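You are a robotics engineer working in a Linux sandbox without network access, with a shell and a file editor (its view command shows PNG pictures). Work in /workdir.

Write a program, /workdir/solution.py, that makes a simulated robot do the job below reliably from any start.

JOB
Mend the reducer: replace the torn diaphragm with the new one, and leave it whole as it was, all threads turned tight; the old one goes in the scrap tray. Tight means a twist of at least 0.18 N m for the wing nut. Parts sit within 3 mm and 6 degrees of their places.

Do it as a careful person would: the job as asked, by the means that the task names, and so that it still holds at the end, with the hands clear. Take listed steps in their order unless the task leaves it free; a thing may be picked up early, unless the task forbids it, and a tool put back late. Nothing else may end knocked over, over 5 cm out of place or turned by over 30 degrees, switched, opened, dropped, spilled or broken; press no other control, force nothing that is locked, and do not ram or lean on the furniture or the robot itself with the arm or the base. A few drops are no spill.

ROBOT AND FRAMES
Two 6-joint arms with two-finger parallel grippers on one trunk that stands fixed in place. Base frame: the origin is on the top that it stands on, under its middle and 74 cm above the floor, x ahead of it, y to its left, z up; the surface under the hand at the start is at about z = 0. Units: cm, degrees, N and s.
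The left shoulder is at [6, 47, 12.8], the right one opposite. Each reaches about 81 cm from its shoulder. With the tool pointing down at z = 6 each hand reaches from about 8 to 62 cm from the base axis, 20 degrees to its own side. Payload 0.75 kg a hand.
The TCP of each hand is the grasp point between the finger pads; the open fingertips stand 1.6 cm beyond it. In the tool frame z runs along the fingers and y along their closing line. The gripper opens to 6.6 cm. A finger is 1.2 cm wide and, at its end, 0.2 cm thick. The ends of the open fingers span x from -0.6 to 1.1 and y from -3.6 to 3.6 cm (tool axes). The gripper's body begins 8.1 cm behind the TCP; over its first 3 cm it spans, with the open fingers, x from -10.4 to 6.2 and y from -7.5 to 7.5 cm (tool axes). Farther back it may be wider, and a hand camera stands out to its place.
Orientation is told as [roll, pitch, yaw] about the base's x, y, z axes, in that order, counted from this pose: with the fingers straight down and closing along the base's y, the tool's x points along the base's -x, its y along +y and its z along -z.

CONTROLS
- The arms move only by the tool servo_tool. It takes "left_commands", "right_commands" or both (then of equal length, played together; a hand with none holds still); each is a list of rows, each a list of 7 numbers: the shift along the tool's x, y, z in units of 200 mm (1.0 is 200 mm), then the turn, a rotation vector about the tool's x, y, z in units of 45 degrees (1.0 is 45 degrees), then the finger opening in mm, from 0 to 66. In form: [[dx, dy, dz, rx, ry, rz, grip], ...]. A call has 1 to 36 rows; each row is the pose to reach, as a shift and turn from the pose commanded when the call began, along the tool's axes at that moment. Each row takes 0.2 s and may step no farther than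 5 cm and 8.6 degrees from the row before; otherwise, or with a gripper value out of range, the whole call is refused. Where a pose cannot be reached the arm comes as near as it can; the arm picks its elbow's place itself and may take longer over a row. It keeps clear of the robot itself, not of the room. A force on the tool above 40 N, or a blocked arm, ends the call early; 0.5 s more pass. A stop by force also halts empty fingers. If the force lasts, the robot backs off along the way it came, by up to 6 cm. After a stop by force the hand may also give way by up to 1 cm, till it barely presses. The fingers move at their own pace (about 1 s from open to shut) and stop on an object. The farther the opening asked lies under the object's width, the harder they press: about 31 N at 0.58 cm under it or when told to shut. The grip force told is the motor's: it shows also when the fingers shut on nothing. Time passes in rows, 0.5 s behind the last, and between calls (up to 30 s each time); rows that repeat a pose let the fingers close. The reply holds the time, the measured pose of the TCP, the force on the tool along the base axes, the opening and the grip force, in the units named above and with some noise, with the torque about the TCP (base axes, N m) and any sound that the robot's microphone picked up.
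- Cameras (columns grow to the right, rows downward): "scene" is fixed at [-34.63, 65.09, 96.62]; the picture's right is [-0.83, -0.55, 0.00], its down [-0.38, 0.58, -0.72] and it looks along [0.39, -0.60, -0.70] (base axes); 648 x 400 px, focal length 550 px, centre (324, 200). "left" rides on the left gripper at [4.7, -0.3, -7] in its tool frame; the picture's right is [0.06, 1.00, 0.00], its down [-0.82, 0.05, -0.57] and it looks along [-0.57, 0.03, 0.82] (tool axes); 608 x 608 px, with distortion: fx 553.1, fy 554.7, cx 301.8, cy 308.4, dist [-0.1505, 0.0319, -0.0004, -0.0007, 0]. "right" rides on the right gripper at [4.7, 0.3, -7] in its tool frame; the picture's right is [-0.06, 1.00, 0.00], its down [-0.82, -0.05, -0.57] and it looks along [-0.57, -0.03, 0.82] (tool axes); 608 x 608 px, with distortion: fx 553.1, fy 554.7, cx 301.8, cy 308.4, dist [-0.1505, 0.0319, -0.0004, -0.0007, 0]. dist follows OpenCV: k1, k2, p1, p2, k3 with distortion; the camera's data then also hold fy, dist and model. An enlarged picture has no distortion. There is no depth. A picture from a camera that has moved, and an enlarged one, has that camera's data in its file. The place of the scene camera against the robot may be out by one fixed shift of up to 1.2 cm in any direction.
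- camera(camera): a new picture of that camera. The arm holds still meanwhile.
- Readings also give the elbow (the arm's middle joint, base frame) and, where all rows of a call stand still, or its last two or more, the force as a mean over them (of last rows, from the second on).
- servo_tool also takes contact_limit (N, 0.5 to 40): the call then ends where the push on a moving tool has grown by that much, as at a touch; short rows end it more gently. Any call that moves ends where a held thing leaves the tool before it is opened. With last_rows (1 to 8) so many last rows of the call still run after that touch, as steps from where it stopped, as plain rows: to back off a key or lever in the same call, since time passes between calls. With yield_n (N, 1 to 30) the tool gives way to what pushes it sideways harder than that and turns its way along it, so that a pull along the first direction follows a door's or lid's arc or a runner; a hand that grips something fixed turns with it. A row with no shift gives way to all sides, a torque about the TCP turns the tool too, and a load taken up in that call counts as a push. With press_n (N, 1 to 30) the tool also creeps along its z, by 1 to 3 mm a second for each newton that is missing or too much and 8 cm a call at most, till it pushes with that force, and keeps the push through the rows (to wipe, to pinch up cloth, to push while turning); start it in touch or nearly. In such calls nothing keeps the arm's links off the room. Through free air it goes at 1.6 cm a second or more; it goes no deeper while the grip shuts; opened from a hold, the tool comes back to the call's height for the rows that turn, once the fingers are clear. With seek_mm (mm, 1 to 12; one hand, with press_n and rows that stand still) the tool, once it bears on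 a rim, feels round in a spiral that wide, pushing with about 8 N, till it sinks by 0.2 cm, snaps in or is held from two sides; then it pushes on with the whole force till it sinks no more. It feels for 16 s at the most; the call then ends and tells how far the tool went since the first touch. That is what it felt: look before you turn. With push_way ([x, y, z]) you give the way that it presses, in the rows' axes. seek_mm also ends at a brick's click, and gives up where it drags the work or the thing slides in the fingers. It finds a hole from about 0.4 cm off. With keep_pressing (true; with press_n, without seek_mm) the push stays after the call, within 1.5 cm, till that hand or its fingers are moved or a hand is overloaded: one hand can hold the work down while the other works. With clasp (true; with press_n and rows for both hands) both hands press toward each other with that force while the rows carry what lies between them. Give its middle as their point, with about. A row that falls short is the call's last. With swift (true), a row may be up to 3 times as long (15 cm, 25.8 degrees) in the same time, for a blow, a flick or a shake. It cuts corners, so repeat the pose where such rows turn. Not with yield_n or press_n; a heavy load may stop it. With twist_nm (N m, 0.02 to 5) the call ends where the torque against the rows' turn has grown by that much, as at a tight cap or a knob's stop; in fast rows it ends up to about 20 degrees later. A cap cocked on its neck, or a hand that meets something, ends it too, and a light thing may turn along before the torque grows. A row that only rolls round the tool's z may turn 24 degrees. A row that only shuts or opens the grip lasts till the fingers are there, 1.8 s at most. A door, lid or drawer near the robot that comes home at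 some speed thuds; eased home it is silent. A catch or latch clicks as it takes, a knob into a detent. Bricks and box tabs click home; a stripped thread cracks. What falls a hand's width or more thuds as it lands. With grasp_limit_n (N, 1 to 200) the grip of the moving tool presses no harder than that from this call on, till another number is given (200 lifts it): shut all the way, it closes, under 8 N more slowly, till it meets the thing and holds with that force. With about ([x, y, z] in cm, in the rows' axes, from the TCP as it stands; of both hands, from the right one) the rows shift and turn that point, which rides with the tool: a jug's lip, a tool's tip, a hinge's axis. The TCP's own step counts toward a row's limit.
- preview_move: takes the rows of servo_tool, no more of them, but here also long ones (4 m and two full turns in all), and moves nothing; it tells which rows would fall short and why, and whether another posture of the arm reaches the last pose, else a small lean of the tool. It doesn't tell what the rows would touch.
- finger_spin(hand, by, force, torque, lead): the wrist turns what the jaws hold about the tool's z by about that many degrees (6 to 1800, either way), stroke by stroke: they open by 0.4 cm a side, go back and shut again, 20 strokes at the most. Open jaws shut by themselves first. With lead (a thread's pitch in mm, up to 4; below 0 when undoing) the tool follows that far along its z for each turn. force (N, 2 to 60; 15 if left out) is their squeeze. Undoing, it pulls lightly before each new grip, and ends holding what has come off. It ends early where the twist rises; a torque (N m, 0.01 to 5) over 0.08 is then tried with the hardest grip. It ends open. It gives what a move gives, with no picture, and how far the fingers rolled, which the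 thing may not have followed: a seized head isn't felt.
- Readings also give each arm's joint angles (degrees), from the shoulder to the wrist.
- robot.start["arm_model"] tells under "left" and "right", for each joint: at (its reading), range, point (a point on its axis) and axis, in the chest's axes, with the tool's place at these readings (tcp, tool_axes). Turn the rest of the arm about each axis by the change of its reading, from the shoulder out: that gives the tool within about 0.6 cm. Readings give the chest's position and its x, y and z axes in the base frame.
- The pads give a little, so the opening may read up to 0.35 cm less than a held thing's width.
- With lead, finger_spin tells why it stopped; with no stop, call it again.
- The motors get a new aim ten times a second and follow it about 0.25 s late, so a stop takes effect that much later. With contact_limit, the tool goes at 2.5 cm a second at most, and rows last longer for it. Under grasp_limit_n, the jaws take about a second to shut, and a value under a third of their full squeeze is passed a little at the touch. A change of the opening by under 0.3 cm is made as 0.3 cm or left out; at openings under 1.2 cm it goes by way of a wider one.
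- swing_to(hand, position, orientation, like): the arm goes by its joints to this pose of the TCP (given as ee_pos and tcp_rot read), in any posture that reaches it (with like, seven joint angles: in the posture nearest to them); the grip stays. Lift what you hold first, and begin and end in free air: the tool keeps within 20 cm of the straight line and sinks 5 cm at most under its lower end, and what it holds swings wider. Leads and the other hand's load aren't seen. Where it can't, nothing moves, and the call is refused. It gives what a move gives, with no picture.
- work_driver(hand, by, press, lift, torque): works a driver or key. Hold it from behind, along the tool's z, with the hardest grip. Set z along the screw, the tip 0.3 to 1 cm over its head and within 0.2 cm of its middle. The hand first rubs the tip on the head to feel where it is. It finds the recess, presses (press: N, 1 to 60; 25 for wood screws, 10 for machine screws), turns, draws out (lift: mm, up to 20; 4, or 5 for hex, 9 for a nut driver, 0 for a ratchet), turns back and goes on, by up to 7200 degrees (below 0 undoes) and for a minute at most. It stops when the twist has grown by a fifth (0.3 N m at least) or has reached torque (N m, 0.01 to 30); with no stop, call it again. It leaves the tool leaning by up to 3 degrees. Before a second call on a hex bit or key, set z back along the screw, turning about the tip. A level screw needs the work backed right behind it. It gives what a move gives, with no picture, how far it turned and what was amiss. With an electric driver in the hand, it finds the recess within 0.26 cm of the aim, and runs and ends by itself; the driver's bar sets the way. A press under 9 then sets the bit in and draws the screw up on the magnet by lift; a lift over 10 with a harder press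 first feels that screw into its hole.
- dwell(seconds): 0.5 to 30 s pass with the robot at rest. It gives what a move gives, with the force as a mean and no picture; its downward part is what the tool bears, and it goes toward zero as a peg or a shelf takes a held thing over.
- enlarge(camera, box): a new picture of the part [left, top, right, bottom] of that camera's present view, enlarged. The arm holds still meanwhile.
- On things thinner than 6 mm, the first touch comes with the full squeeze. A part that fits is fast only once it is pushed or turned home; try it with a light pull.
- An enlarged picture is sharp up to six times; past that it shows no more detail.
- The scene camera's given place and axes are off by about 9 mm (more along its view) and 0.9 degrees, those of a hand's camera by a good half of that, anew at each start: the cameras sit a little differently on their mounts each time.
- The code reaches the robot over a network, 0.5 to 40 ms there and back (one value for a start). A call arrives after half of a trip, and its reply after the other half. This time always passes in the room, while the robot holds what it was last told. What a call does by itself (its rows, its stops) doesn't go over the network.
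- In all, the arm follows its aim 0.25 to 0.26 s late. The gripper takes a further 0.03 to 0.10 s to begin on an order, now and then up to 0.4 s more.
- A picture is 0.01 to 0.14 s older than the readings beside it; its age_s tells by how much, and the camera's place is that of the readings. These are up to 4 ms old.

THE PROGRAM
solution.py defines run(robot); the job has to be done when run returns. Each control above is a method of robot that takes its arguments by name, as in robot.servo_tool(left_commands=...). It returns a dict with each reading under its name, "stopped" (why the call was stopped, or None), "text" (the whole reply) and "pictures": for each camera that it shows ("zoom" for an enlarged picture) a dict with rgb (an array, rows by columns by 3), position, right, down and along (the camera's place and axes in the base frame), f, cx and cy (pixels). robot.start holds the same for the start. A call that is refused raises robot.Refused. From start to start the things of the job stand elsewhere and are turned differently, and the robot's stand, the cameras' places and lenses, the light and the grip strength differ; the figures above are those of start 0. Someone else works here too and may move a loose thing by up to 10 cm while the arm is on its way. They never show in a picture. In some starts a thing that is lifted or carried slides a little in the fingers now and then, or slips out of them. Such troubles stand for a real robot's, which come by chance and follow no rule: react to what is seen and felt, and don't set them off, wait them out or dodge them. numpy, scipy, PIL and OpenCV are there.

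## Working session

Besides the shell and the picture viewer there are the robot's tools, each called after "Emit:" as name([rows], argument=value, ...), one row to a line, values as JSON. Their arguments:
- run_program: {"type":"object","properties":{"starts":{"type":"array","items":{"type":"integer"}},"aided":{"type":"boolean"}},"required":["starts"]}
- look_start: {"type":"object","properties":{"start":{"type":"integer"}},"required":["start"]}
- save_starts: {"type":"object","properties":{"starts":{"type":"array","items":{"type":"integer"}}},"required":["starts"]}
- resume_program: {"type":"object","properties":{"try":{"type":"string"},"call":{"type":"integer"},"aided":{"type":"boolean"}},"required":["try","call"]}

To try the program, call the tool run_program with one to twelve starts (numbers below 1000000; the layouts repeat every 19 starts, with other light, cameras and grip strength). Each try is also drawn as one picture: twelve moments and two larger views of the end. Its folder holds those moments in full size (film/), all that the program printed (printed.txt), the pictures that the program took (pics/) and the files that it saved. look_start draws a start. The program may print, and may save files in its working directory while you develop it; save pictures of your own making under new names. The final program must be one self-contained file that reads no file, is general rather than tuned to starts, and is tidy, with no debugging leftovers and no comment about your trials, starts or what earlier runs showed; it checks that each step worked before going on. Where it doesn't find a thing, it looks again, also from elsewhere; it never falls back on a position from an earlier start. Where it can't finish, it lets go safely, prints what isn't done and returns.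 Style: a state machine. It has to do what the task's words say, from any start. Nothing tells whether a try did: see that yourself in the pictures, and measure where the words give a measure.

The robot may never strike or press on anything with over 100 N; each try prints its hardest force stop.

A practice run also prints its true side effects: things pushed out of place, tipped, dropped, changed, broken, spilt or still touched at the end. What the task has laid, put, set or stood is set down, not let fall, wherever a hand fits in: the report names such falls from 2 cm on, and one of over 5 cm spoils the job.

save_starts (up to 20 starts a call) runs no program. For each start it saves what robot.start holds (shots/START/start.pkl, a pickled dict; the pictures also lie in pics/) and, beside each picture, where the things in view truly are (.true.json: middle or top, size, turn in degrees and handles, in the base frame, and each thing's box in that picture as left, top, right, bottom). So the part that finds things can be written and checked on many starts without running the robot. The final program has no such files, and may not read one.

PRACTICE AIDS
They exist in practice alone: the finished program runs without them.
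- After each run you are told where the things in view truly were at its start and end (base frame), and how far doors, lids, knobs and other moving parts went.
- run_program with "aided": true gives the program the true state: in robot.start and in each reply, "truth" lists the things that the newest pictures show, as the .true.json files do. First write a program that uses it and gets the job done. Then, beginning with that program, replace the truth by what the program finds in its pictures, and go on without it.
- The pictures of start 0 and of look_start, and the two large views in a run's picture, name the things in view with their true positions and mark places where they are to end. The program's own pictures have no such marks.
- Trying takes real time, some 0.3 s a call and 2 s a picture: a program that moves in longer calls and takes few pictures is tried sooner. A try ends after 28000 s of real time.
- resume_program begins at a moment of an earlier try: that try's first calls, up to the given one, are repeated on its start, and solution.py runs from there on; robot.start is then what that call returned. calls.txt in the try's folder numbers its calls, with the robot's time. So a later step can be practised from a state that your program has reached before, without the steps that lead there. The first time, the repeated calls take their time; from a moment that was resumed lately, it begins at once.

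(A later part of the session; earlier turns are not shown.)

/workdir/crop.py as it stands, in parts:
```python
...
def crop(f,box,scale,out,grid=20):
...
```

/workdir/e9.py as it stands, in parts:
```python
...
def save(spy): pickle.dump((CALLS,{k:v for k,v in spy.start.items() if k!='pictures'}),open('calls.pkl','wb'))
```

Emit:
run_program(starts=[307,308,309,310,311,312,313,314,315,316,317,318])

```text
start 307: the program ran to its end; ended at 1276 s after 720 calls; force stops 0; side effects: none; picture: runs/066_start307/film.png
truly, at the start (base frame, cm): new diaphragm middle [14.4, 30.1, 1.1], turned -72.0 degrees; reducer cover middle [19.5, 4.0, 7.1], turned -90.0 degrees; wing nut middle [19.5, 10.6, 6.5], turned -90.0 degrees; wing nut middle [19.5, -2.6, 6.5], turned -90.0 degrees; scrap top [19.5, -27.0, 0.4], turned -90.0 degrees; leaflet middle [46.3, -5.3, 13.3], turned -110.0 degrees; scrap tray middle [19.5, -27.0, 1.4], turned -90.0 degrees
truly, at the end (base frame, cm): reducer cover middle [19.5, 4.0, 7.1], turned -90.0 degrees; wing nut middle [19.5, 10.6, 6.5], turned 117.0 degrees; wing nut middle [19.5, -2.6, 6.5], turned 140.0 degrees; torn diaphragm middle [19.4, -27.0, 1.5], turned -139.0 degrees; scrap top [19.5, -27.0, 0.4], turned -90.0 degrees; scrap tray middle [19.5, -27.0, 1.4], turned -90.0 degrees; white spirit bottle middle [57.0, 63.0, 12.2], turned -100.0 degrees
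The reducer is mended.

start 308: the program ran to its end; ended at 1204 s after 689 calls; force stops 0; side effects: none; picture: runs/066_start308/film.png
truly, at the start (base frame, cm): new diaphragm middle [11.9, 25.6, 1.1], turned -103.0 degrees; reducer cover middle [29.5, 9.0, 7.1], turned -90.0 degrees; wing nut middle [29.5, 15.6, 6.5], turned -90.0 degrees; wing nut middle [29.5, 2.4, 6.5], turned -90.0 degrees; scrap top [29.5, -22.0, 0.4], turned -90.0 degrees; leaflet middle [51.6, 3.4, 13.3], turned -99.0 degrees; scrap tray middle [29.5, -22.0, 1.4], turned -90.0 degrees
truly, at the end (base frame, cm): reducer cover middle [29.5, 9.0, 7.1], turned -90.0 degrees; wing nut middle [29.5, 15.6, 6.5], turned 169.0 degrees; wing nut middle [29.5, 2.4, 6.5], turned -7.0 degrees; torn diaphragm middle [29.6, -21.8, 1.5], turned -110.0 degrees; scrap top [29.5, -21.9, 0.4], turned -90.0 degrees; scrap tray middle [29.5, -21.9, 1.4], turned -90.0 degrees
Trouble in the step 'put the wing nuts on their studs': the wing nut is no longer where it was
The reducer is mended.

start 309: the program ran to its end; ended at 1266 s after 709 calls; force stops 0; side effects: none; picture: runs/066_start309/film.png
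truly, at the start (base frame, cm): new diaphragm middle [23.4, 15.8, 1.1], turned -150.0 degrees; reducer cover middle [24.5, -6.0, 7.1], turned -90.0 degrees; wing nut middle [24.5, -12.6, 6.5], turned -90.0 degrees; scrap top [24.5, -37.0, 0.4], turned -90.0 degrees; leaflet middle [52.2, -2.9, 13.3], turned -76.0 degrees; scrap tray middle [24.5, -37.0, 1.4], turned -90.0 degrees
truly, at the end (base frame, cm): reducer cover middle [24.6, -6.1, 7.1], turned -90.0 degrees; wing nut middle [24.5, 0.6, 6.5], turned -179.0 degrees; wing nut middle [24.5, -12.6, 6.5], turned -52.0 degrees; torn diaphragm middle [24.5, -37.0, 1.5], turned -67.0 degrees; scrap top [24.5, -37.0, 0.4], turned -90.0 degrees; scrap tray middle [24.5, -37.0, 1.4], turned -90.0 degrees; lid middle [62.0, 53.0, 23.6], turned -100.0 degrees; white spirit bottle middle [62.0, 53.0, 12.2], turned -100.0 degrees
The reducer is mended.

start 310: the program ran to its end; ended at 1315 s after 727 calls; force stops 0; side effects: none; picture: runs/066_start310/film.png
truly, at the start (base frame, cm): new diaphragm middle [15.1, 29.3, 1.1], turned -70.0 degrees; reducer cover middle [14.5, 9.0, 7.1], turned -90.0 degrees; wing nut middle [14.5, 15.6, 6.5], turned -90.0 degrees; wing nut middle [14.5, 2.4, 6.5], turned -90.0 degrees; scrap top [14.5, -22.0, 0.4], turned -90.0 degrees; leaflet middle [35.1, 20.7, 13.3], turned -90.0 degrees; scrap tray middle [14.5, -22.0, 1.4], turned -90.0 degrees
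truly, at the end (base frame, cm): reducer cover middle [14.6, 8.9, 7.1], turned -90.0 degrees; wing nut middle [14.5, 15.6, 6.5], turned -21.0 degrees; wing nut middle [14.5, 2.4, 6.5], turned -168.0 degrees; torn diaphragm middle [14.4, -21.8, 1.5], turned -135.0 degrees; scrap top [14.5, -22.0, 0.4], turned -90.0 degrees; lid middle [52.0, 68.0, 23.6], turned -100.0 degrees; leaflet middle [35.1, 20.7, 13.3], turned -90.0 degrees; white spirit bottle middle [52.0, 68.0, 12.2], turned -100.0 degrees; scrap tray middle [14.5, -22.0, 1.4], turned -90.0 degrees
Trouble in the step 'put the cover back': the cover slipped out of the fingers
Trouble in the step 'put the cover back': the cover is no longer where it was
The reducer is mended.

start 311: the program ran to its end; ended at 1284 s after 706 calls; force stops 0; side effects: none; picture: runs/066_start311/film.png
truly, at the start (base frame, cm): new diaphragm middle [15.2, 23.0, 1.1], turned 162.0 degrees; reducer cover middle [14.5, 4.0, 7.1], turned -90.0 degrees; wing nut middle [14.5, 10.6, 6.5], turned -90.0 degrees; wing nut middle [14.5, -2.6, 6.5], turned -90.0 degrees; scrap top [14.5, -27.0, 0.4], turned -90.0 degrees; leaflet middle [46.3, 9.2, 13.3], turned -96.0 degrees; scrap tray middle [14.5, -27.0, 1.4], turned -90.0 degrees; lid middle [52.0, 63.0, 23.6], turned -100.0 degrees
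truly, at the end (base frame, cm): reducer cover middle [14.5, 3.9, 7.1], turned -90.0 degrees; wing nut middle [14.5, 10.6, 6.5], turned -29.0 degrees; wing nut middle [14.5, -2.6, 6.5], turned -124.0 degrees; torn diaphragm middle [14.5, -27.0, 1.5], turned -59.0 degrees; scrap top [14.5, -27.0, 0.4], turned -90.0 degrees; lid middle [52.0, 63.0, 23.6], turned -100.0 degrees; white spirit bottle middle [52.0, 63.0, 12.2], turned -100.0 degrees; scrap tray middle [14.5, -27.0, 1.4], turned -90.0 degrees
The reducer is mended.

start 312: the program ran to its end; ended at 1261 s after 689 calls; force stops 0; side effects: none; picture: runs/066_start312/film.png
truly, at the start (base frame, cm): new diaphragm middle [25.6, 22.1, 1.1], turned 0.0 degrees; reducer cover middle [19.5, -1.0, 7.1], turned -90.0 degrees; wing nut middle [19.5, 5.6, 6.5], turned -90.0 degrees; wing nut middle [19.5, -7.6, 6.5], turned -90.0 degrees; scrap top [19.5, -32.0, 0.4], turned -90.0 degrees; leaflet middle [45.0, -0.7, 13.3], turned -92.0 degrees; scrap tray middle [19.5, -32.0, 1.4], turned -90.0 degrees
truly, at the end (base frame, cm): reducer cover middle [19.6, -1.0, 7.1], turned -90.0 degrees; wing nut middle [19.5, 5.6, 6.5], turned -7.0 degrees; wing nut middle [19.5, -7.6, 6.5], turned -61.0 degrees; torn diaphragm middle [19.6, -32.4, 1.5], turned -147.0 degrees; scrap top [19.5, -32.0, 0.4], turned -90.0 degrees; scrap tray middle [19.5, -32.0, 1.4], turned -90.0 degrees
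Trouble in the step 'put the cover back': the cover is no longer where it was
The reducer is mended.

start 313: the program ran to its end; ended at 1242 s after 683 calls; force stops 0; side effects: none; picture: runs/066_start313/film.png
truly, at the start (base frame, cm): new diaphragm middle [7.4, 22.7, 1.1], turned 133.0 degrees; reducer cover middle [19.5, 4.0, 7.1], turned -90.0 degrees; wing nut middle [19.5, 10.6, 6.5], turned -90.0 degrees; wing nut middle [19.5, -2.6, 6.5], turned -90.0 degrees; scrap top [19.5, -27.0, 0.4], turned -90.0 degrees; leaflet middle [38.3, -5.7, 13.3], turned -91.0 degrees; scrap tray middle [19.5, -27.0, 1.4], turned -90.0 degrees
truly, at the end (base frame, cm): reducer cover middle [19.4, 4.1, 7.1], turned -90.0 degrees; wing nut middle [19.5, 10.6, 6.5], turned 138.0 degrees; wing nut middle [19.5, -2.6, 6.5], turned -103.0 degrees; torn diaphragm middle [19.6, -27.0, 1.5], turned -139.0 degrees; scrap top [19.5, -27.0, 0.4], turned -90.0 degrees; scrap tray middle [19.5, -27.0, 1.4], turned -90.0 degrees
Trouble in the step 'seat the new diaphragm': the new diaphragm is no longer where it was
The reducer is mended.

start 314: the program ran to its end; ended at 1265 s after 691 calls; force stops 0; side effects: none; picture: runs/066_start314/film.png
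truly, at the start (base frame, cm): new diaphragm middle [6.6, 29.2, 1.1], turned -64.0 degrees; reducer cover middle [24.5, 4.0, 7.1], turned -90.0 degrees; wing nut middle [24.5, 10.6, 6.5], turned -90.0 degrees; wing nut middle [24.5, -2.6, 6.5], turned -90.0 degrees; scrap top [24.5, -27.0, 0.4], turned -90.0 degrees; leaflet middle [50.2, 12.3, 13.3], turned -85.0 degrees; scrap tray middle [24.5, -27.0, 1.4], turned -90.0 degrees
truly, at the end (base frame, cm): reducer cover middle [24.5, 4.0, 7.1], turned -89.0 degrees; wing nut middle [24.5, 10.6, 6.5], turned -176.0 degrees; wing nut middle [24.5, -2.6, 6.5], turned -60.0 degrees; torn diaphragm middle [24.6, -26.8, 1.5], turned -142.0 degrees; scrap top [24.5, -27.0, 0.4], turned -90.0 degrees; scrap tray middle [24.5, -27.0, 1.4], turned -90.0 degrees; white spirit bottle middle [62.0, 63.0, 12.2], turned -100.0 degrees
Trouble in the step 'put the wing nuts on their studs': the wing nut is no longer where it was
The reducer is mended.

start 315: the program ran to its end; ended at 1292 s after 729 calls; force stops 0; side effects: none; picture: runs/066_start315/film.png
truly, at the start (base frame, cm): new diaphragm middle [24.8, 20.5, 1.1], turned 86.0 degrees; reducer cover middle [14.5, 4.0, 7.1], turned -90.0 degrees; wing nut middle [14.5, 10.6, 6.5], turned -90.0 degrees; wing nut middle [14.5, -2.6, 6.5], turned -90.0 degrees; scrap top [14.5, -27.0, 0.4], turned -90.0 degrees; leaflet middle [46.7, 5.8, 13.3], turned -84.0 degrees; scrap tray middle [14.5, -27.0, 1.4], turned -90.0 degrees
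truly, at the end (base frame, cm): reducer cover middle [14.5, 4.1, 7.1], turned -91.0 degrees; wing nut middle [14.5, 10.6, 6.5], turned -33.0 degrees; wing nut middle [14.5, -2.6, 6.5], turned -117.0 degrees; torn diaphragm middle [14.5, -26.9, 1.5], turned -133.0 degrees; scrap top [14.5, -27.0, 0.4], turned -90.0 degrees; scrap tray middle [14.5, -27.0, 1.4], turned -90.0 degrees
Trouble in the step 'seat the new diaphragm': the new diaphragm is no longer where it was
The reducer is mended.

start 316: the program ran to its end; ended at 1207 s after 662 calls; force stops 0; side effects: none; picture: runs/066_start316/film.png
truly, at the start (base frame, cm): new diaphragm middle [13.7, 29.5, 1.1], turned 57.0 degrees; reducer cover middle [14.5, 14.0, 7.1], turned -90.0 degrees; wing nut middle [14.5, 20.6, 6.5], turned -90.0 degrees; wing nut middle [14.5, 7.4, 6.5], turned -90.0 degrees; scrap top [14.5, -17.0, 0.4], turned -90.0 degrees; leaflet middle [40.1, 3.9, 13.3], turned -79.0 degrees; scrap tray middle [14.5, -17.0, 1.4], turned -90.0 degrees
truly, at the end (base frame, cm): reducer cover middle [14.5, 14.1, 7.1], turned -89.0 degrees; wing nut middle [14.5, 20.6, 6.5], turned -56.0 degrees; wing nut middle [14.5, 7.4, 6.5], turned -26.0 degrees; torn diaphragm middle [14.6, -17.0, 1.5], turned -97.0 degrees; scrap top [14.5, -17.0, 0.4], turned -90.0 degrees; scrap tray middle [14.5, -17.0, 1.4], turned -90.0 degrees
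The reducer is mended.

start 317: the program ran to its end; ended at 1228 s after 672 calls; force stops 0; side effects: none; picture: runs/066_start317/film.png
truly, at the start (base frame, cm): new diaphragm middle [27.4, 20.2, 1.1], turned -111.0 degrees; reducer cover middle [14.5, 14.0, 7.1], turned -90.0 degrees; wing nut middle [14.5, 20.6, 6.5], turned -90.0 degrees; wing nut middle [14.5, 7.4, 6.5], turned -90.0 degrees; scrap top [14.5, -17.0, 0.4], turned -90.0 degrees; white spirit bottle middle [52.0, 73.0, 12.2], turned -100.0 degrees; leaflet middle [46.0, 5.6, 13.3], turned -94.0 degrees; scrap tray middle [14.5, -17.0, 1.4], turned -90.0 degrees
truly, at the end (base frame, cm): reducer cover middle [14.5, 14.1, 7.1], turned -90.0 degrees; wing nut middle [14.5, 20.6, 6.5], turned -53.0 degrees; wing nut middle [14.5, 7.4, 6.5], turned -67.0 degrees; torn diaphragm middle [14.3, -17.0, 1.5], turned -112.0 degrees; scrap top [14.5, -17.0, 0.4], turned -90.0 degrees; scrap tray middle [14.5, -17.0, 1.4], turned -90.0 degrees
The reducer is mended.

start 318: the program ran to its end; ended at 1277 s after 703 calls; force stops 0; side effects: none; picture: runs/066_start318/film.png
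truly, at the start (base frame, cm): new diaphragm middle [16.0, 19.6, 1.1], turned -42.0 degrees; reducer cover middle [14.5, 4.0, 7.1], turned -90.0 degrees; wing nut middle [14.5, 10.6, 6.5], turned -90.0 degrees; wing nut middle [14.5, -2.6, 6.5], turned -90.0 degrees; scrap top [14.5, -27.0, 0.4], turned -90.0 degrees; leaflet middle [36.6, 13.5, 13.3], turned -87.0 degrees; scrap tray middle [14.5, -27.0, 1.4], turned -90.0 degrees
truly, at the end (base frame, cm): reducer cover middle [14.5, 4.1, 7.1], turned -90.0 degrees; wing nut middle [14.5, 10.6, 6.5], turned -66.0 degrees; wing nut middle [14.5, -2.6, 6.5], turned -95.0 degrees; torn diaphragm middle [14.7, -26.9, 1.5], turned -59.0 degrees; scrap top [14.5, -27.0, 0.4], turned -90.0 degrees; scrap tray middle [14.5, -27.0, 1.4], turned -90.0 degrees; leaflet middle [36.6, 13.5, 13.3], turned -87.0 degrees
The reducer is mended.
```

```bash
cd /workdir && md5sum solution.py old/final_066.py && ls runs/066_start307 runs/066_start307/film | head -40 && cat > t38.py <<'EOF'
import glob,os,sys,numpy as np
from PIL import Image, ImageDraw
def num(f): return int(os.path.basename(f).split('_')[0])
ends,seats=[],[]
for run in sorted(glob.glob(f'runs/{sys.argv[1]}*')):
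    ends.append(Image.open(run+'/film.png').convert('RGB').crop((0,600,640,1000)))
    ImageDraw.Draw(ends[-1]).text((4,4),run[-3:],fill=(255,255,0))
    fs=sorted((f for f in glob.glob(run+'/pics/*.png') if 'scene' not in f),key=num)
    def ring(f):
        a=np.asarray(Image.open(f).convert('RGB').resize((152,152))).astype(int); r,g,b=a.transpose(2,0,1)
        red=(r>g*1.7+10)&(r>b*1.7+10); grey=(abs(r-g)<28)&(abs(g-b)<34)&(r>70)
        return red[30:110,30:122].mean(),grey[30:110,30:122].mean()
    ok=[f for f in fs[len(fs)//2:] if (lambda s:0.10<s[0]<0.5 and s[1]>0.2)(ring(f))]
    im=Image.open(ok[-1]).convert('RGB').resize((400,400)); ImageDraw.Draw(im).text((4,4),run[-3:]+' '+os.path.basename(ok[-1]),fill=(255,255,0)); seats.append(im)
def sheet(ims,out,cols):
    w,h=ims[0].size; W=Image.new('RGB',(w*cols,h*-(-len(ims)//cols)))
    for k,i in enumerate(ims): W.paste(i,(k%cols*w,k//cols*h))
    W.save(out)
sheet(ends,'tmp/ends.png',3); sheet(seats,'tmp/seats.png',4)
EOF
python3 t38.py 066
```

```text
c421b9214e9c45c25635230defb825da  solution.py
c421b9214e9c45c25635230defb825da  old/final_066.py
runs/066_start307:
calls.txt
film
film.png
pics
printed.txt
solution.py

runs/066_start307/film:
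00_0s.png
01_40s.png
02_100s.png
03_144s.png
04_220s.png
05_304s.png
06_464s.png
07_640s.png
08_787s.png
09_924s.png
10_1143s.png
11_1276s.png
```

View /workdir/tmp/ends.png

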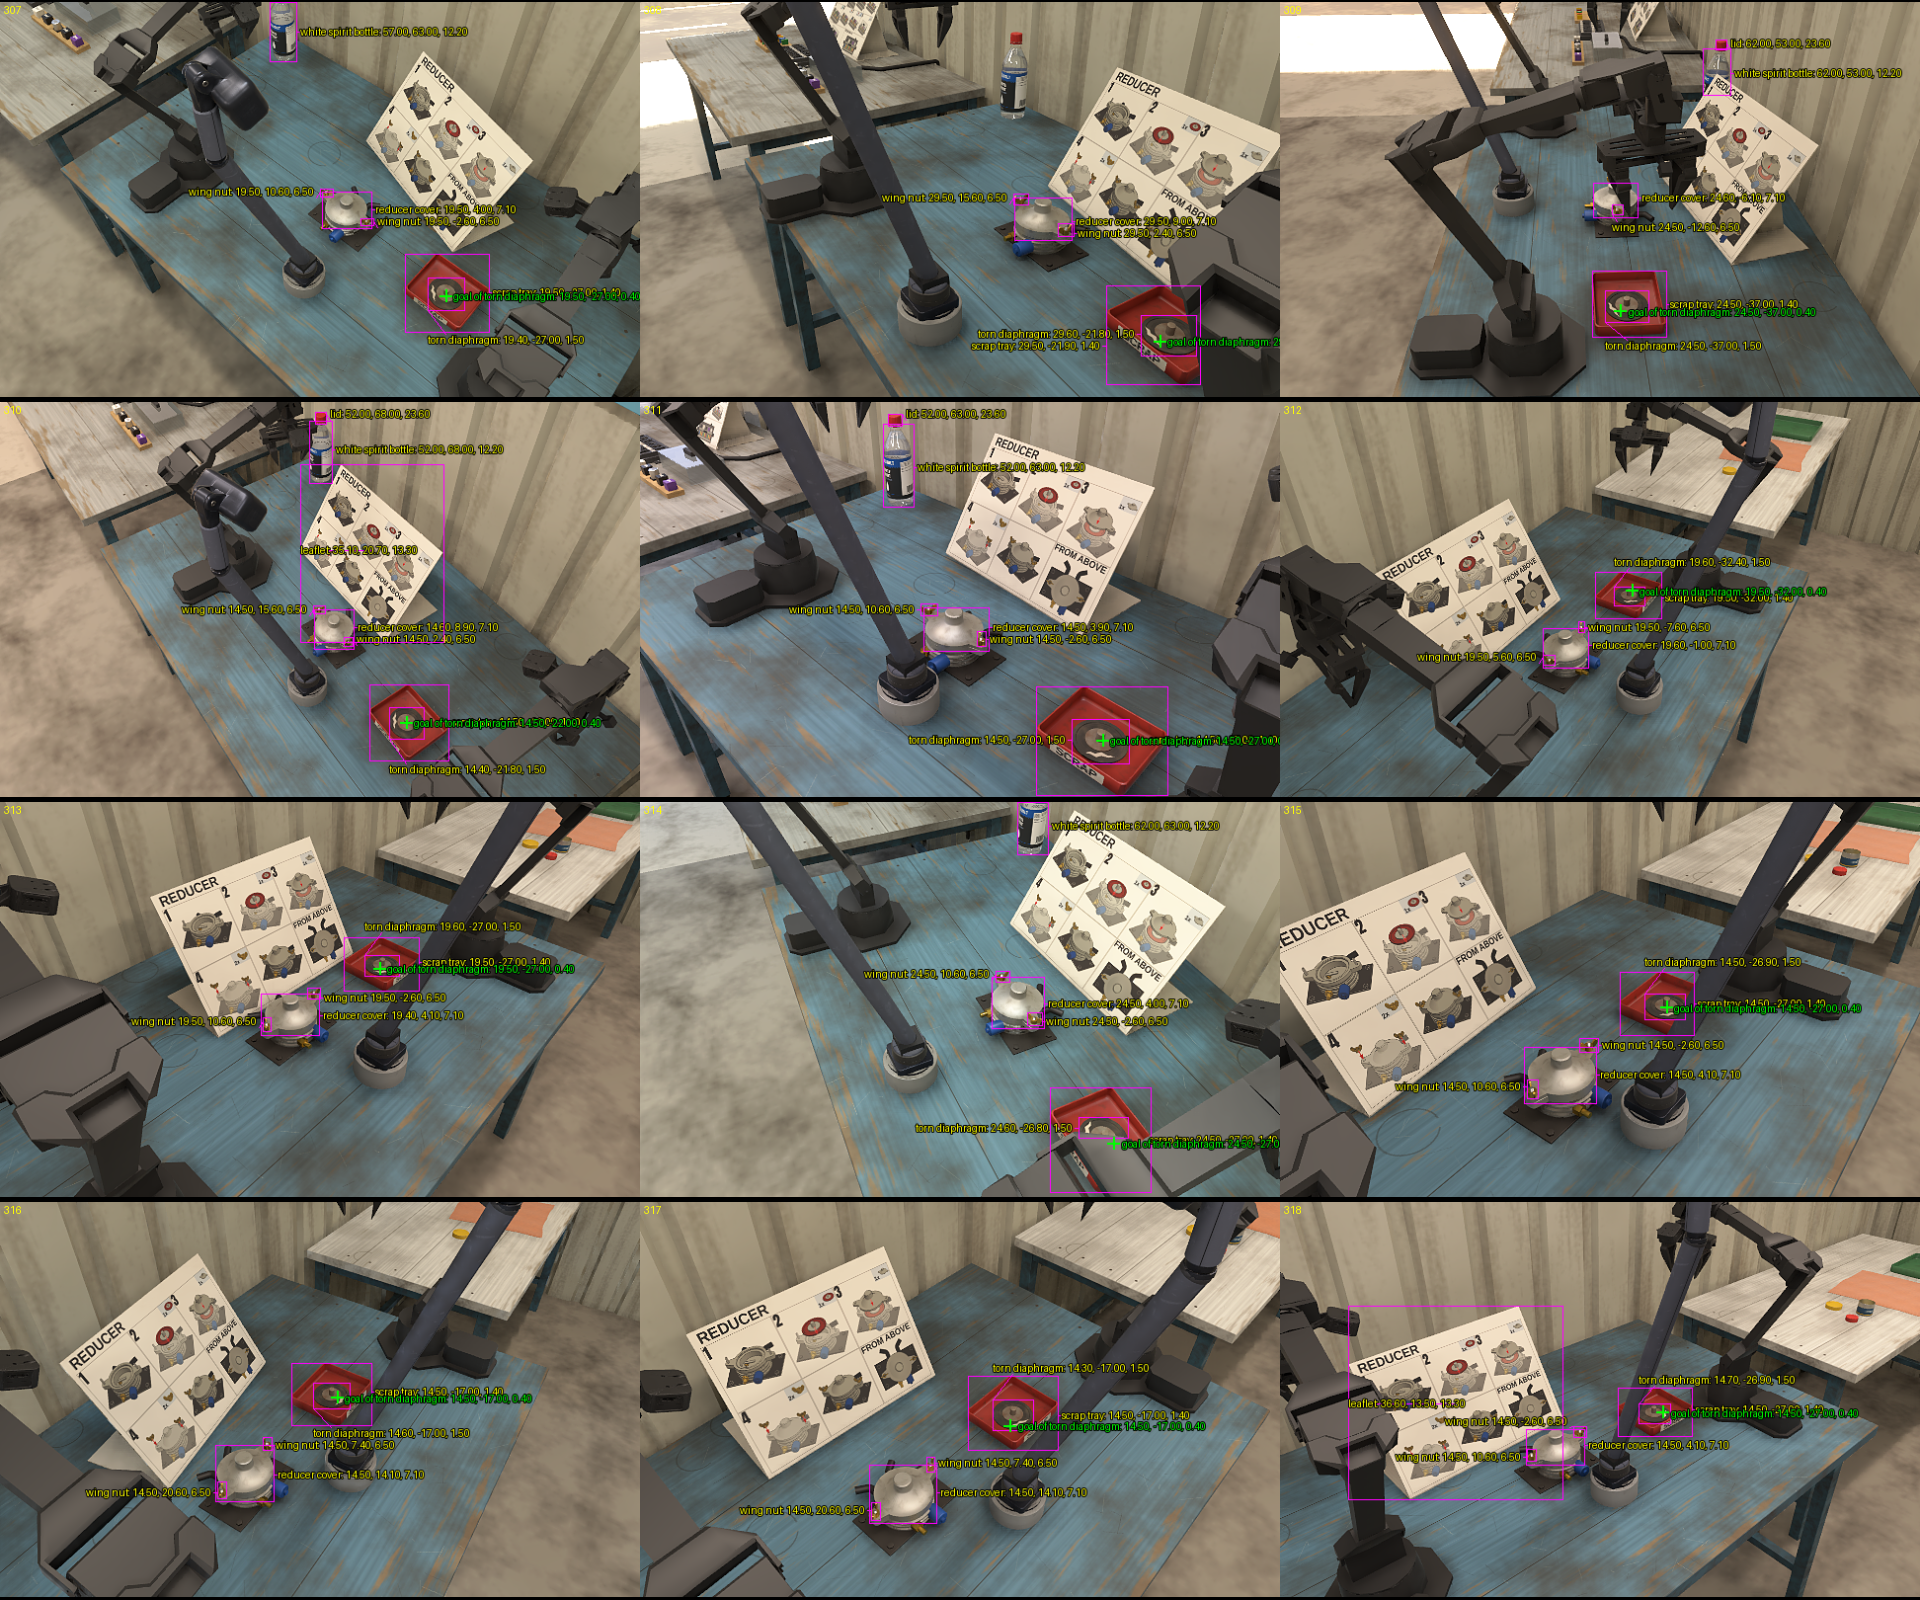

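View /workdir/tmp/seats.png

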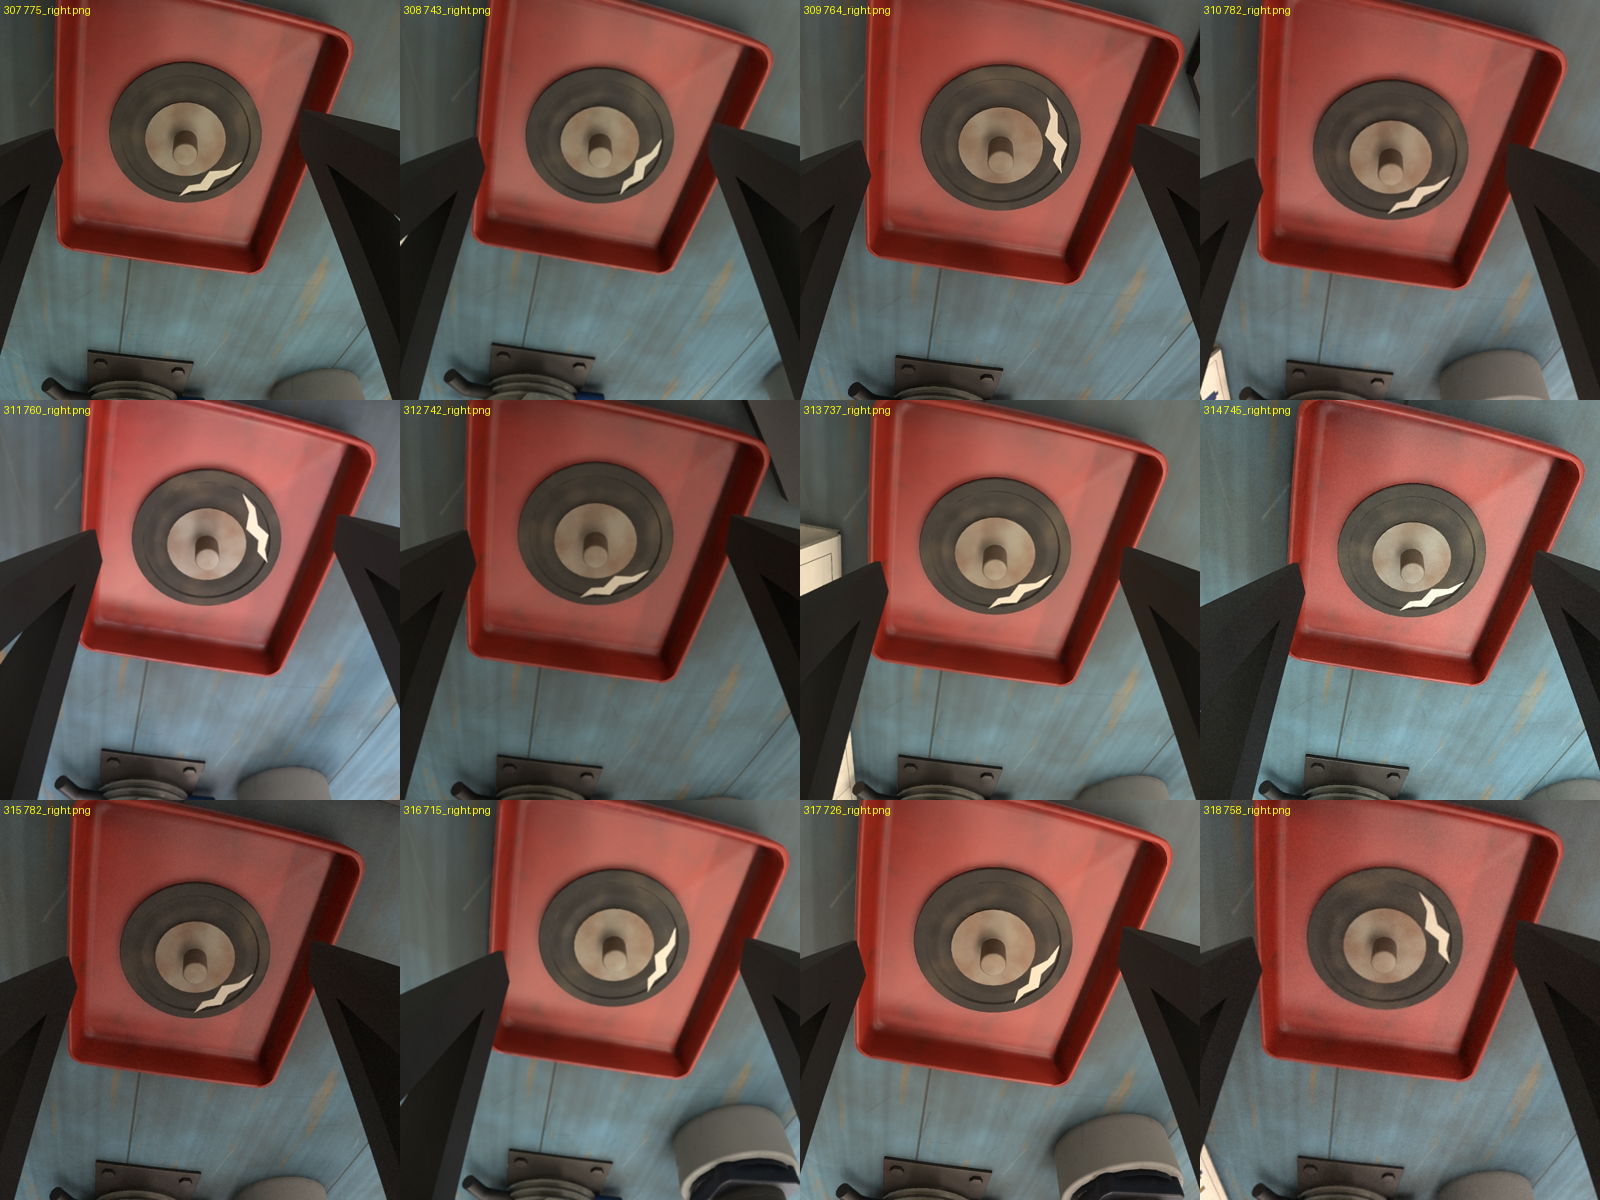

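```bash
cd /workdir && sed -i 's/fs\[len(fs)\/\/2:\]/fs[len(fs)\/\/2:-8]/; s/0.10<s\[0\]<0.5 and s\[1\]>0.2/0.10<s[0]<0.5 and s[1]>0.12/' t38.py && python3 t38.py 066
```

```text
(no output)
```

View /workdir/tmp/seats.png

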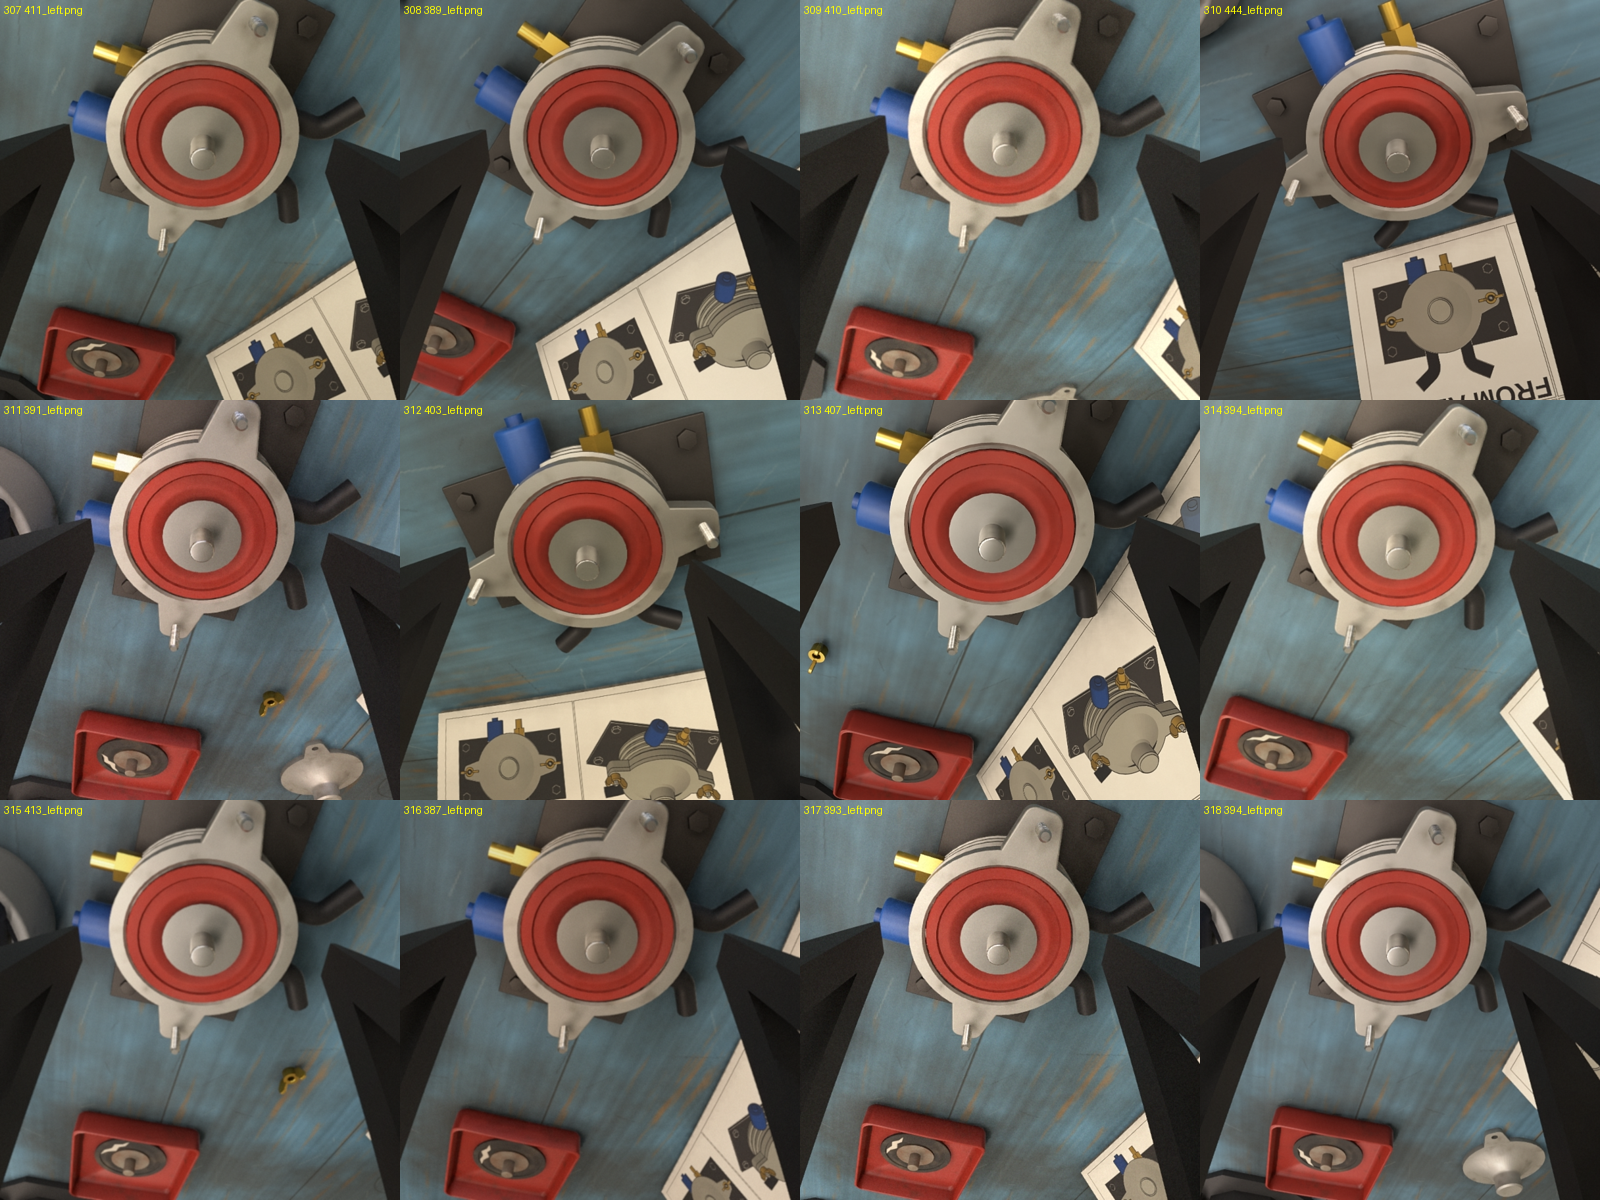

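Emit:
run_program(starts=[319,320,321,322,323,324,325,326,327,328,329,330])

```text
start 319: the program ran to its end; ended at 1271 s after 740 calls; force stops 0; side effects: none; picture: runs/067_start319/film.png
truly, at the start (base frame, cm): new diaphragm middle [13.1, 19.7, 1.1], turned -45.0 degrees; reducer cover middle [29.5, 9.0, 7.1], turned -90.0 degrees; wing nut middle [29.5, 2.4, 6.5], turned -90.0 degrees; scrap top [29.5, -22.0, 0.4], turned -90.0 degrees; scrap tray middle [29.5, -22.0, 1.4], turned -90.0 degrees; leaflet middle [54.6, 16.1, 13.3], turned -88.0 degrees
truly, at the end (base frame, cm): reducer cover middle [29.5, 9.0, 7.1], turned -90.0 degrees; wing nut middle [29.5, 15.6, 6.5], turned 122.0 degrees; wing nut middle [29.5, 2.4, 6.5], turned -177.0 degrees; torn diaphragm middle [29.6, -21.9, 1.5], turned -110.0 degrees; scrap top [29.6, -21.9, 0.4], turned -90.0 degrees; scrap tray middle [29.6, -21.9, 1.4], turned -90.0 degrees
Trouble in the step 'put the torn diaphragm in the scrap tray': the torn diaphragm slipped out of the fingers
The reducer is mended.

start 320: the program ran to its end; ended at 1248 s after 676 calls; force stops 0; side effects: none; picture: runs/067_start320/film.png
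truly, at the start (base frame, cm): new diaphragm middle [10.2, 29.4, 1.1], turned -5.0 degrees; reducer cover middle [14.5, 4.0, 7.1], turned -90.0 degrees; wing nut middle [14.5, 10.6, 6.5], turned -90.0 degrees; wing nut middle [14.5, -2.6, 6.5], turned -90.0 degrees; scrap top [14.5, -27.0, 0.4], turned -90.0 degrees; leaflet middle [37.9, 0.5, 13.3], turned -95.0 degrees; scrap tray middle [14.5, -27.0, 1.4], turned -90.0 degrees; white spirit bottle middle [52.0, 63.0, 12.2], turned -100.0 degrees
truly, at the end (base frame, cm): reducer cover middle [14.4, 4.1, 7.1], turned -90.0 degrees; wing nut middle [14.5, 10.6, 6.5], turned -3.0 degrees; wing nut middle [14.5, -2.6, 6.5], turned -123.0 degrees; torn diaphragm middle [14.6, -27.0, 1.5], turned -132.0 degrees; scrap top [14.5, -27.0, 0.4], turned -90.0 degrees; white spirit bottle middle [52.0, 63.0, 12.2], turned -100.0 degrees; scrap tray middle [14.5, -27.0, 1.4], turned -90.0 degrees
The reducer is mended.

start 321: the program ran to its end; ended at 1265 s after 683 calls; force stops 0; side effects: none; picture: runs/067_start321/film.png
truly, at the start (base frame, cm): new diaphragm middle [7.3, 24.4, 1.1], turned -42.0 degrees; reducer cover middle [14.5, 4.0, 7.1], turned -90.0 degrees; wing nut middle [14.5, 10.6, 6.5], turned -90.0 degrees; wing nut middle [14.5, -2.6, 6.5], turned -90.0 degrees; scrap top [14.5, -27.0, 0.4], turned -90.0 degrees; leaflet middle [38.1, 14.8, 13.3], turned -80.0 degrees; scrap tray middle [14.5, -27.0, 1.4], turned -90.0 degrees
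truly, at the end (base frame, cm): reducer cover middle [14.6, 4.0, 7.1], turned -90.0 degrees; wing nut middle [14.5, 10.6, 6.5], turned -12.0 degrees; wing nut middle [14.5, -2.6, 6.5], turned -123.0 degrees; torn diaphragm middle [14.6, -27.1, 1.5], turned -50.0 degrees; scrap top [14.5, -27.0, 0.4], turned -90.0 degrees; scrap tray middle [14.5, -27.0, 1.4], turned -90.0 degrees; leaflet middle [38.1, 14.8, 13.3], turned -80.0 degrees
The reducer is mended.

start 322: the program ran to its end; ended at 1181 s after 669 calls; force stops 0; side effects: none; picture: runs/067_start322/film.png
truly, at the start (base frame, cm): new diaphragm middle [15.0, 24.3, 1.1], turned 11.0 degrees; reducer cover middle [19.5, 9.0, 7.1], turned -90.0 degrees; wing nut middle [19.5, 15.6, 6.5], turned -90.0 degrees; wing nut middle [19.5, 2.4, 6.5], turned -90.0 degrees; scrap top [19.5, -22.0, 0.4], turned -90.0 degrees; scrap tray middle [19.5, -22.0, 1.4], turned -90.0 degrees; leaflet middle [44.5, 7.0, 13.3], turned -87.0 degrees
truly, at the end (base frame, cm): reducer cover middle [19.6, 8.9, 7.1], turned -90.0 degrees; wing nut middle [19.5, 15.6, 6.5], turned -54.0 degrees; wing nut middle [19.5, 2.4, 6.5], turned -70.0 degrees; torn diaphragm middle [19.5, -21.7, 1.5], turned -120.0 degrees; scrap top [19.5, -22.0, 0.4], turned -90.0 degrees; lid middle [57.0, 68.0, 23.6], turned -100.0 degrees; scrap tray middle [19.5, -22.0, 1.4], turned -90.0 degrees; white spirit bottle middle [57.0, 68.0, 12.2], turned -100.0 degrees
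The reducer is mended.

start 323: the program ran to its end; ended at 1230 s after 672 calls; force stops 0; side effects: none; picture: runs/067_start323/film.png
truly, at the start (base frame, cm): new diaphragm middle [22.4, 20.3, 1.1], turned 78.0 degrees; reducer cover middle [14.5, 4.0, 7.1], turned -90.0 degrees; wing nut middle [14.5, 10.6, 6.5], turned -90.0 degrees; wing nut middle [14.5, -2.6, 6.5], turned -90.0 degrees; scrap top [14.5, -27.0, 0.4], turned -90.0 degrees; leaflet middle [43.0, -0.9, 13.3], turned -89.0 degrees; scrap tray middle [14.5, -27.0, 1.4], turned -90.0 degrees
truly, at the end (base frame, cm): reducer cover middle [14.5, 4.1, 7.1], turned -90.0 degrees; wing nut middle [14.5, 10.6, 6.5], turned -72.0 degrees; wing nut middle [14.5, -2.6, 6.5], turned -133.0 degrees; torn diaphragm middle [14.5, -26.8, 1.5], turned -133.0 degrees; scrap top [14.5, -27.0, 0.4], turned -90.0 degrees; white spirit bottle middle [52.0, 63.0, 12.2], turned -100.0 degrees; scrap tray middle [14.5, -27.0, 1.4], turned -90.0 degrees
The reducer is mended.

start 324: the program ran to its end; ended at 1267 s after 696 calls; force stops 0; side effects: none; picture: runs/067_start324/film.png
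truly, at the start (base frame, cm): new diaphragm middle [17.6, 33.5, 1.1], turned 1.0 degrees; reducer cover middle [14.5, 4.0, 7.1], turned -90.0 degrees; wing nut middle [14.5, 10.6, 6.5], turned -90.0 degrees; wing nut middle [14.5, -2.6, 6.5], turned -90.0 degrees; scrap top [14.5, -27.0, 0.4], turned -90.0 degrees; leaflet middle [41.0, 5.3, 13.3], turned -71.0 degrees; scrap tray middle [14.5, -27.0, 1.4], turned -90.0 degrees; white spirit bottle middle [52.0, 63.0, 12.2], turned -100.0 degrees
truly, at the end (base frame, cm): reducer cover middle [14.4, 4.1, 7.1], turned -90.0 degrees; wing nut middle [14.5, 10.6, 6.5], turned -71.0 degrees; wing nut middle [14.5, -2.6, 6.5], turned -94.0 degrees; torn diaphragm middle [14.6, -26.9, 1.5], turned -133.0 degrees; scrap top [14.5, -27.0, 0.4], turned -90.0 degrees; lid middle [52.0, 63.0, 23.6], turned -100.0 degrees; white spirit bottle middle [52.0, 63.0, 12.2], turned -100.0 degrees; scrap tray middle [14.5, -27.0, 1.4], turned -90.0 degrees
Trouble in the step 'seat the new diaphragm': the new diaphragm is no longer where it was
The reducer is mended.

start 325: the program ran to its end; ended at 1218 s after 674 calls; force stops 0; side effects: none; picture: runs/067_start325/film.png
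truly, at the start (base frame, cm): new diaphragm middle [11.2, 28.2, 1.1], turned -34.0 degrees; reducer cover middle [19.5, 9.0, 7.1], turned -90.0 degrees; wing nut middle [19.5, 15.6, 6.5], turned -90.0 degrees; wing nut middle [19.5, 2.4, 6.5], turned -90.0 degrees; scrap top [19.5, -22.0, 0.4], turned -90.0 degrees; leaflet middle [51.9, 8.1, 13.3], turned -95.0 degrees; scrap tray middle [19.5, -22.0, 1.4], turned -90.0 degrees
truly, at the end (base frame, cm): reducer cover middle [19.4, 9.1, 7.1], turned -90.0 degrees; wing nut middle [19.5, 15.6, 6.5], turned 179.0 degrees; wing nut middle [19.5, 2.4, 6.5], turned -11.0 degrees; torn diaphragm middle [19.6, -22.0, 1.5], turned -120.0 degrees; scrap top [19.5, -22.0, 0.4], turned -90.0 degrees; scrap tray middle [19.5, -22.0, 1.4], turned -90.0 degrees; white spirit bottle middle [57.0, 68.0, 12.2], turned -100.0 degrees
The reducer is mended.

start 326: the program ran to its end; ended at 1195 s after 669 calls; force stops 0; side effects: none; picture: runs/067_start326/film.png
truly, at the start (base frame, cm): new diaphragm middle [14.4, 30.1, 1.1], turned -72.0 degrees; reducer cover middle [19.5, 4.0, 7.1], turned -90.0 degrees; wing nut middle [19.5, 10.6, 6.5], turned -90.0 degrees; wing nut middle [19.5, -2.6, 6.5], turned -90.0 degrees; scrap top [19.5, -27.0, 0.4], turned -90.0 degrees; leaflet middle [46.3, -5.3, 13.3], turned -110.0 degrees; scrap tray middle [19.5, -27.0, 1.4], turned -90.0 degrees
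truly, at the end (base frame, cm): reducer cover middle [19.4, 4.0, 7.1], turned -90.0 degrees; wing nut middle [19.5, 10.6, 6.5], turned 118.0 degrees; wing nut middle [19.5, -2.6, 6.5], turned -41.0 degrees; torn diaphragm middle [19.5, -27.0, 1.5], turned -139.0 degrees; scrap top [19.5, -27.0, 0.4], turned -90.0 degrees; lid middle [57.0, 63.0, 23.6], turned -100.0 degrees; scrap tray middle [19.5, -27.0, 1.4], turned -90.0 degrees; white spirit bottle middle [57.0, 63.0, 12.2], turned -100.0 degrees
The reducer is mended.

start 327: the program ran to its end; ended at 1190 s after 677 calls; force stops 0; side effects: none; picture: runs/067_start327/film.png
truly, at the start (base frame, cm): new diaphragm middle [11.9, 25.6, 1.1], turned -103.0 degrees; reducer cover middle [29.5, 9.0, 7.1], turned -90.0 degrees; wing nut middle [29.5, 15.6, 6.5], turned -90.0 degrees; wing nut middle [29.5, 2.4, 6.5], turned -90.0 degrees; scrap top [29.5, -22.0, 0.4], turned -90.0 degrees; leaflet middle [51.6, 3.3, 13.3], turned -99.0 degrees; scrap tray middle [29.5, -22.0, 1.4], turned -90.0 degrees
truly, at the end (base frame, cm): reducer cover middle [29.4, 9.1, 7.1], turned -90.0 degrees; wing nut middle [29.5, 15.6, 6.5], turned -161.0 degrees; wing nut middle [29.5, 2.4, 6.5], turned 126.0 degrees; torn diaphragm middle [29.6, -21.9, 1.5], turned -110.0 degrees; scrap top [29.5, -22.0, 0.4], turned -90.0 degrees; scrap tray middle [29.5, -22.0, 1.4], turned -90.0 degrees
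The reducer is mended.

start 328: the program ran to its end; ended at 1214 s after 666 calls; force stops 0; side effects: none; picture: runs/067_start328/film.png
truly, at the start (base frame, cm): new diaphragm middle [23.4, 15.8, 1.1], turned -150.0 degrees; reducer cover middle [24.5, -6.0, 7.1], turned -90.0 degrees; wing nut middle [24.5, 0.6, 6.5], turned -90.0 degrees; wing nut middle [24.5, -12.6, 6.5], turned -90.0 degrees; scrap top [24.5, -37.0, 0.4], turned -90.0 degrees; scrap tray middle [24.5, -37.0, 1.4], turned -90.0 degrees; leaflet middle [52.2, -2.9, 13.3], turned -76.0 degrees
truly, at the end (base frame, cm): reducer cover middle [24.6, -5.9, 7.1], turned -90.0 degrees; wing nut middle [24.5, 0.6, 6.5], turned -162.0 degrees; wing nut middle [24.5, -12.6, 6.5], turned -58.0 degrees; torn diaphragm middle [24.5, -37.0, 1.5], turned -67.0 degrees; scrap top [24.5, -37.0, 0.4], turned -90.0 degrees; scrap tray middle [24.5, -37.0, 1.4], turned -90.0 degrees
The reducer is mended.

start 329: the program ran to its end; ended at 1258 s after 705 calls; force stops 0; side effects: none; picture: runs/067_start329/film.png
truly, at the start (base frame, cm): new diaphragm middle [15.1, 29.3, 1.1], turned -70.0 degrees; reducer cover middle [14.5, 9.0, 7.1], turned -90.0 degrees; wing nut middle [14.5, 15.6, 6.5], turned -90.0 degrees; wing nut middle [14.5, 2.4, 6.5], turned -90.0 degrees; scrap top [14.5, -22.0, 0.4], turned -90.0 degrees; leaflet middle [35.1, 20.7, 13.3], turned -90.0 degrees; scrap tray middle [14.5, -22.0, 1.4], turned -90.0 degrees
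truly, at the end (base frame, cm): reducer cover middle [14.5, 8.9, 7.1], turned -90.0 degrees; wing nut middle [14.5, 15.6, 6.5], turned -9.0 degrees; wing nut middle [14.5, 2.4, 6.5], turned 159.0 degrees; torn diaphragm middle [14.5, -21.5, 1.5], turned -131.0 degrees; scrap top [14.5, -21.9, 0.4], turned -90.0 degrees; leaflet middle [35.1, 20.7, 13.3], turned -90.0 degrees; white spirit bottle middle [52.0, 68.0, 12.2], turned -100.0 degrees; scrap tray middle [14.5, -21.9, 1.4], turned -90.0 degrees
Trouble in the step 'seat the new diaphragm': the new diaphragm slipped out of the fingers
The reducer is mended.

start 330: the program ran to its end; ended at 1299 s after 685 calls; force stops 0; side effects: none; picture: runs/067_start330/film.png
truly, at the start (base frame, cm): new diaphragm middle [15.2, 23.0, 1.1], turned 162.0 degrees; reducer cover middle [14.5, 4.0, 7.1], turned -90.0 degrees; wing nut middle [14.5, 10.6, 6.5], turned -90.0 degrees; wing nut middle [14.5, -2.6, 6.5], turned -90.0 degrees; scrap top [14.5, -27.0, 0.4], turned -90.0 degrees; leaflet middle [46.3, 9.2, 13.3], turned -96.0 degrees; scrap tray middle [14.5, -27.0, 1.4], turned -90.0 degrees
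truly, at the end (base frame, cm): reducer cover middle [14.5, 3.9, 7.1], turned -90.0 degrees; wing nut middle [14.5, 10.6, 6.5], turned -31.0 degrees; wing nut middle [14.5, -2.6, 6.5], turned -83.0 degrees; torn diaphragm middle [14.5, -26.9, 1.5], turned -132.0 degrees; scrap top [14.5, -27.0, 0.4], turned -90.0 degrees; scrap tray middle [14.5, -27.0, 1.4], turned -90.0 degrees; white spirit bottle middle [52.0, 63.0, 12.2], turned -100.0 degrees
Trouble in the step 'put the torn diaphragm in the scrap tray': the torn diaphragm slipped out of the fingers
The reducer is mended.
```

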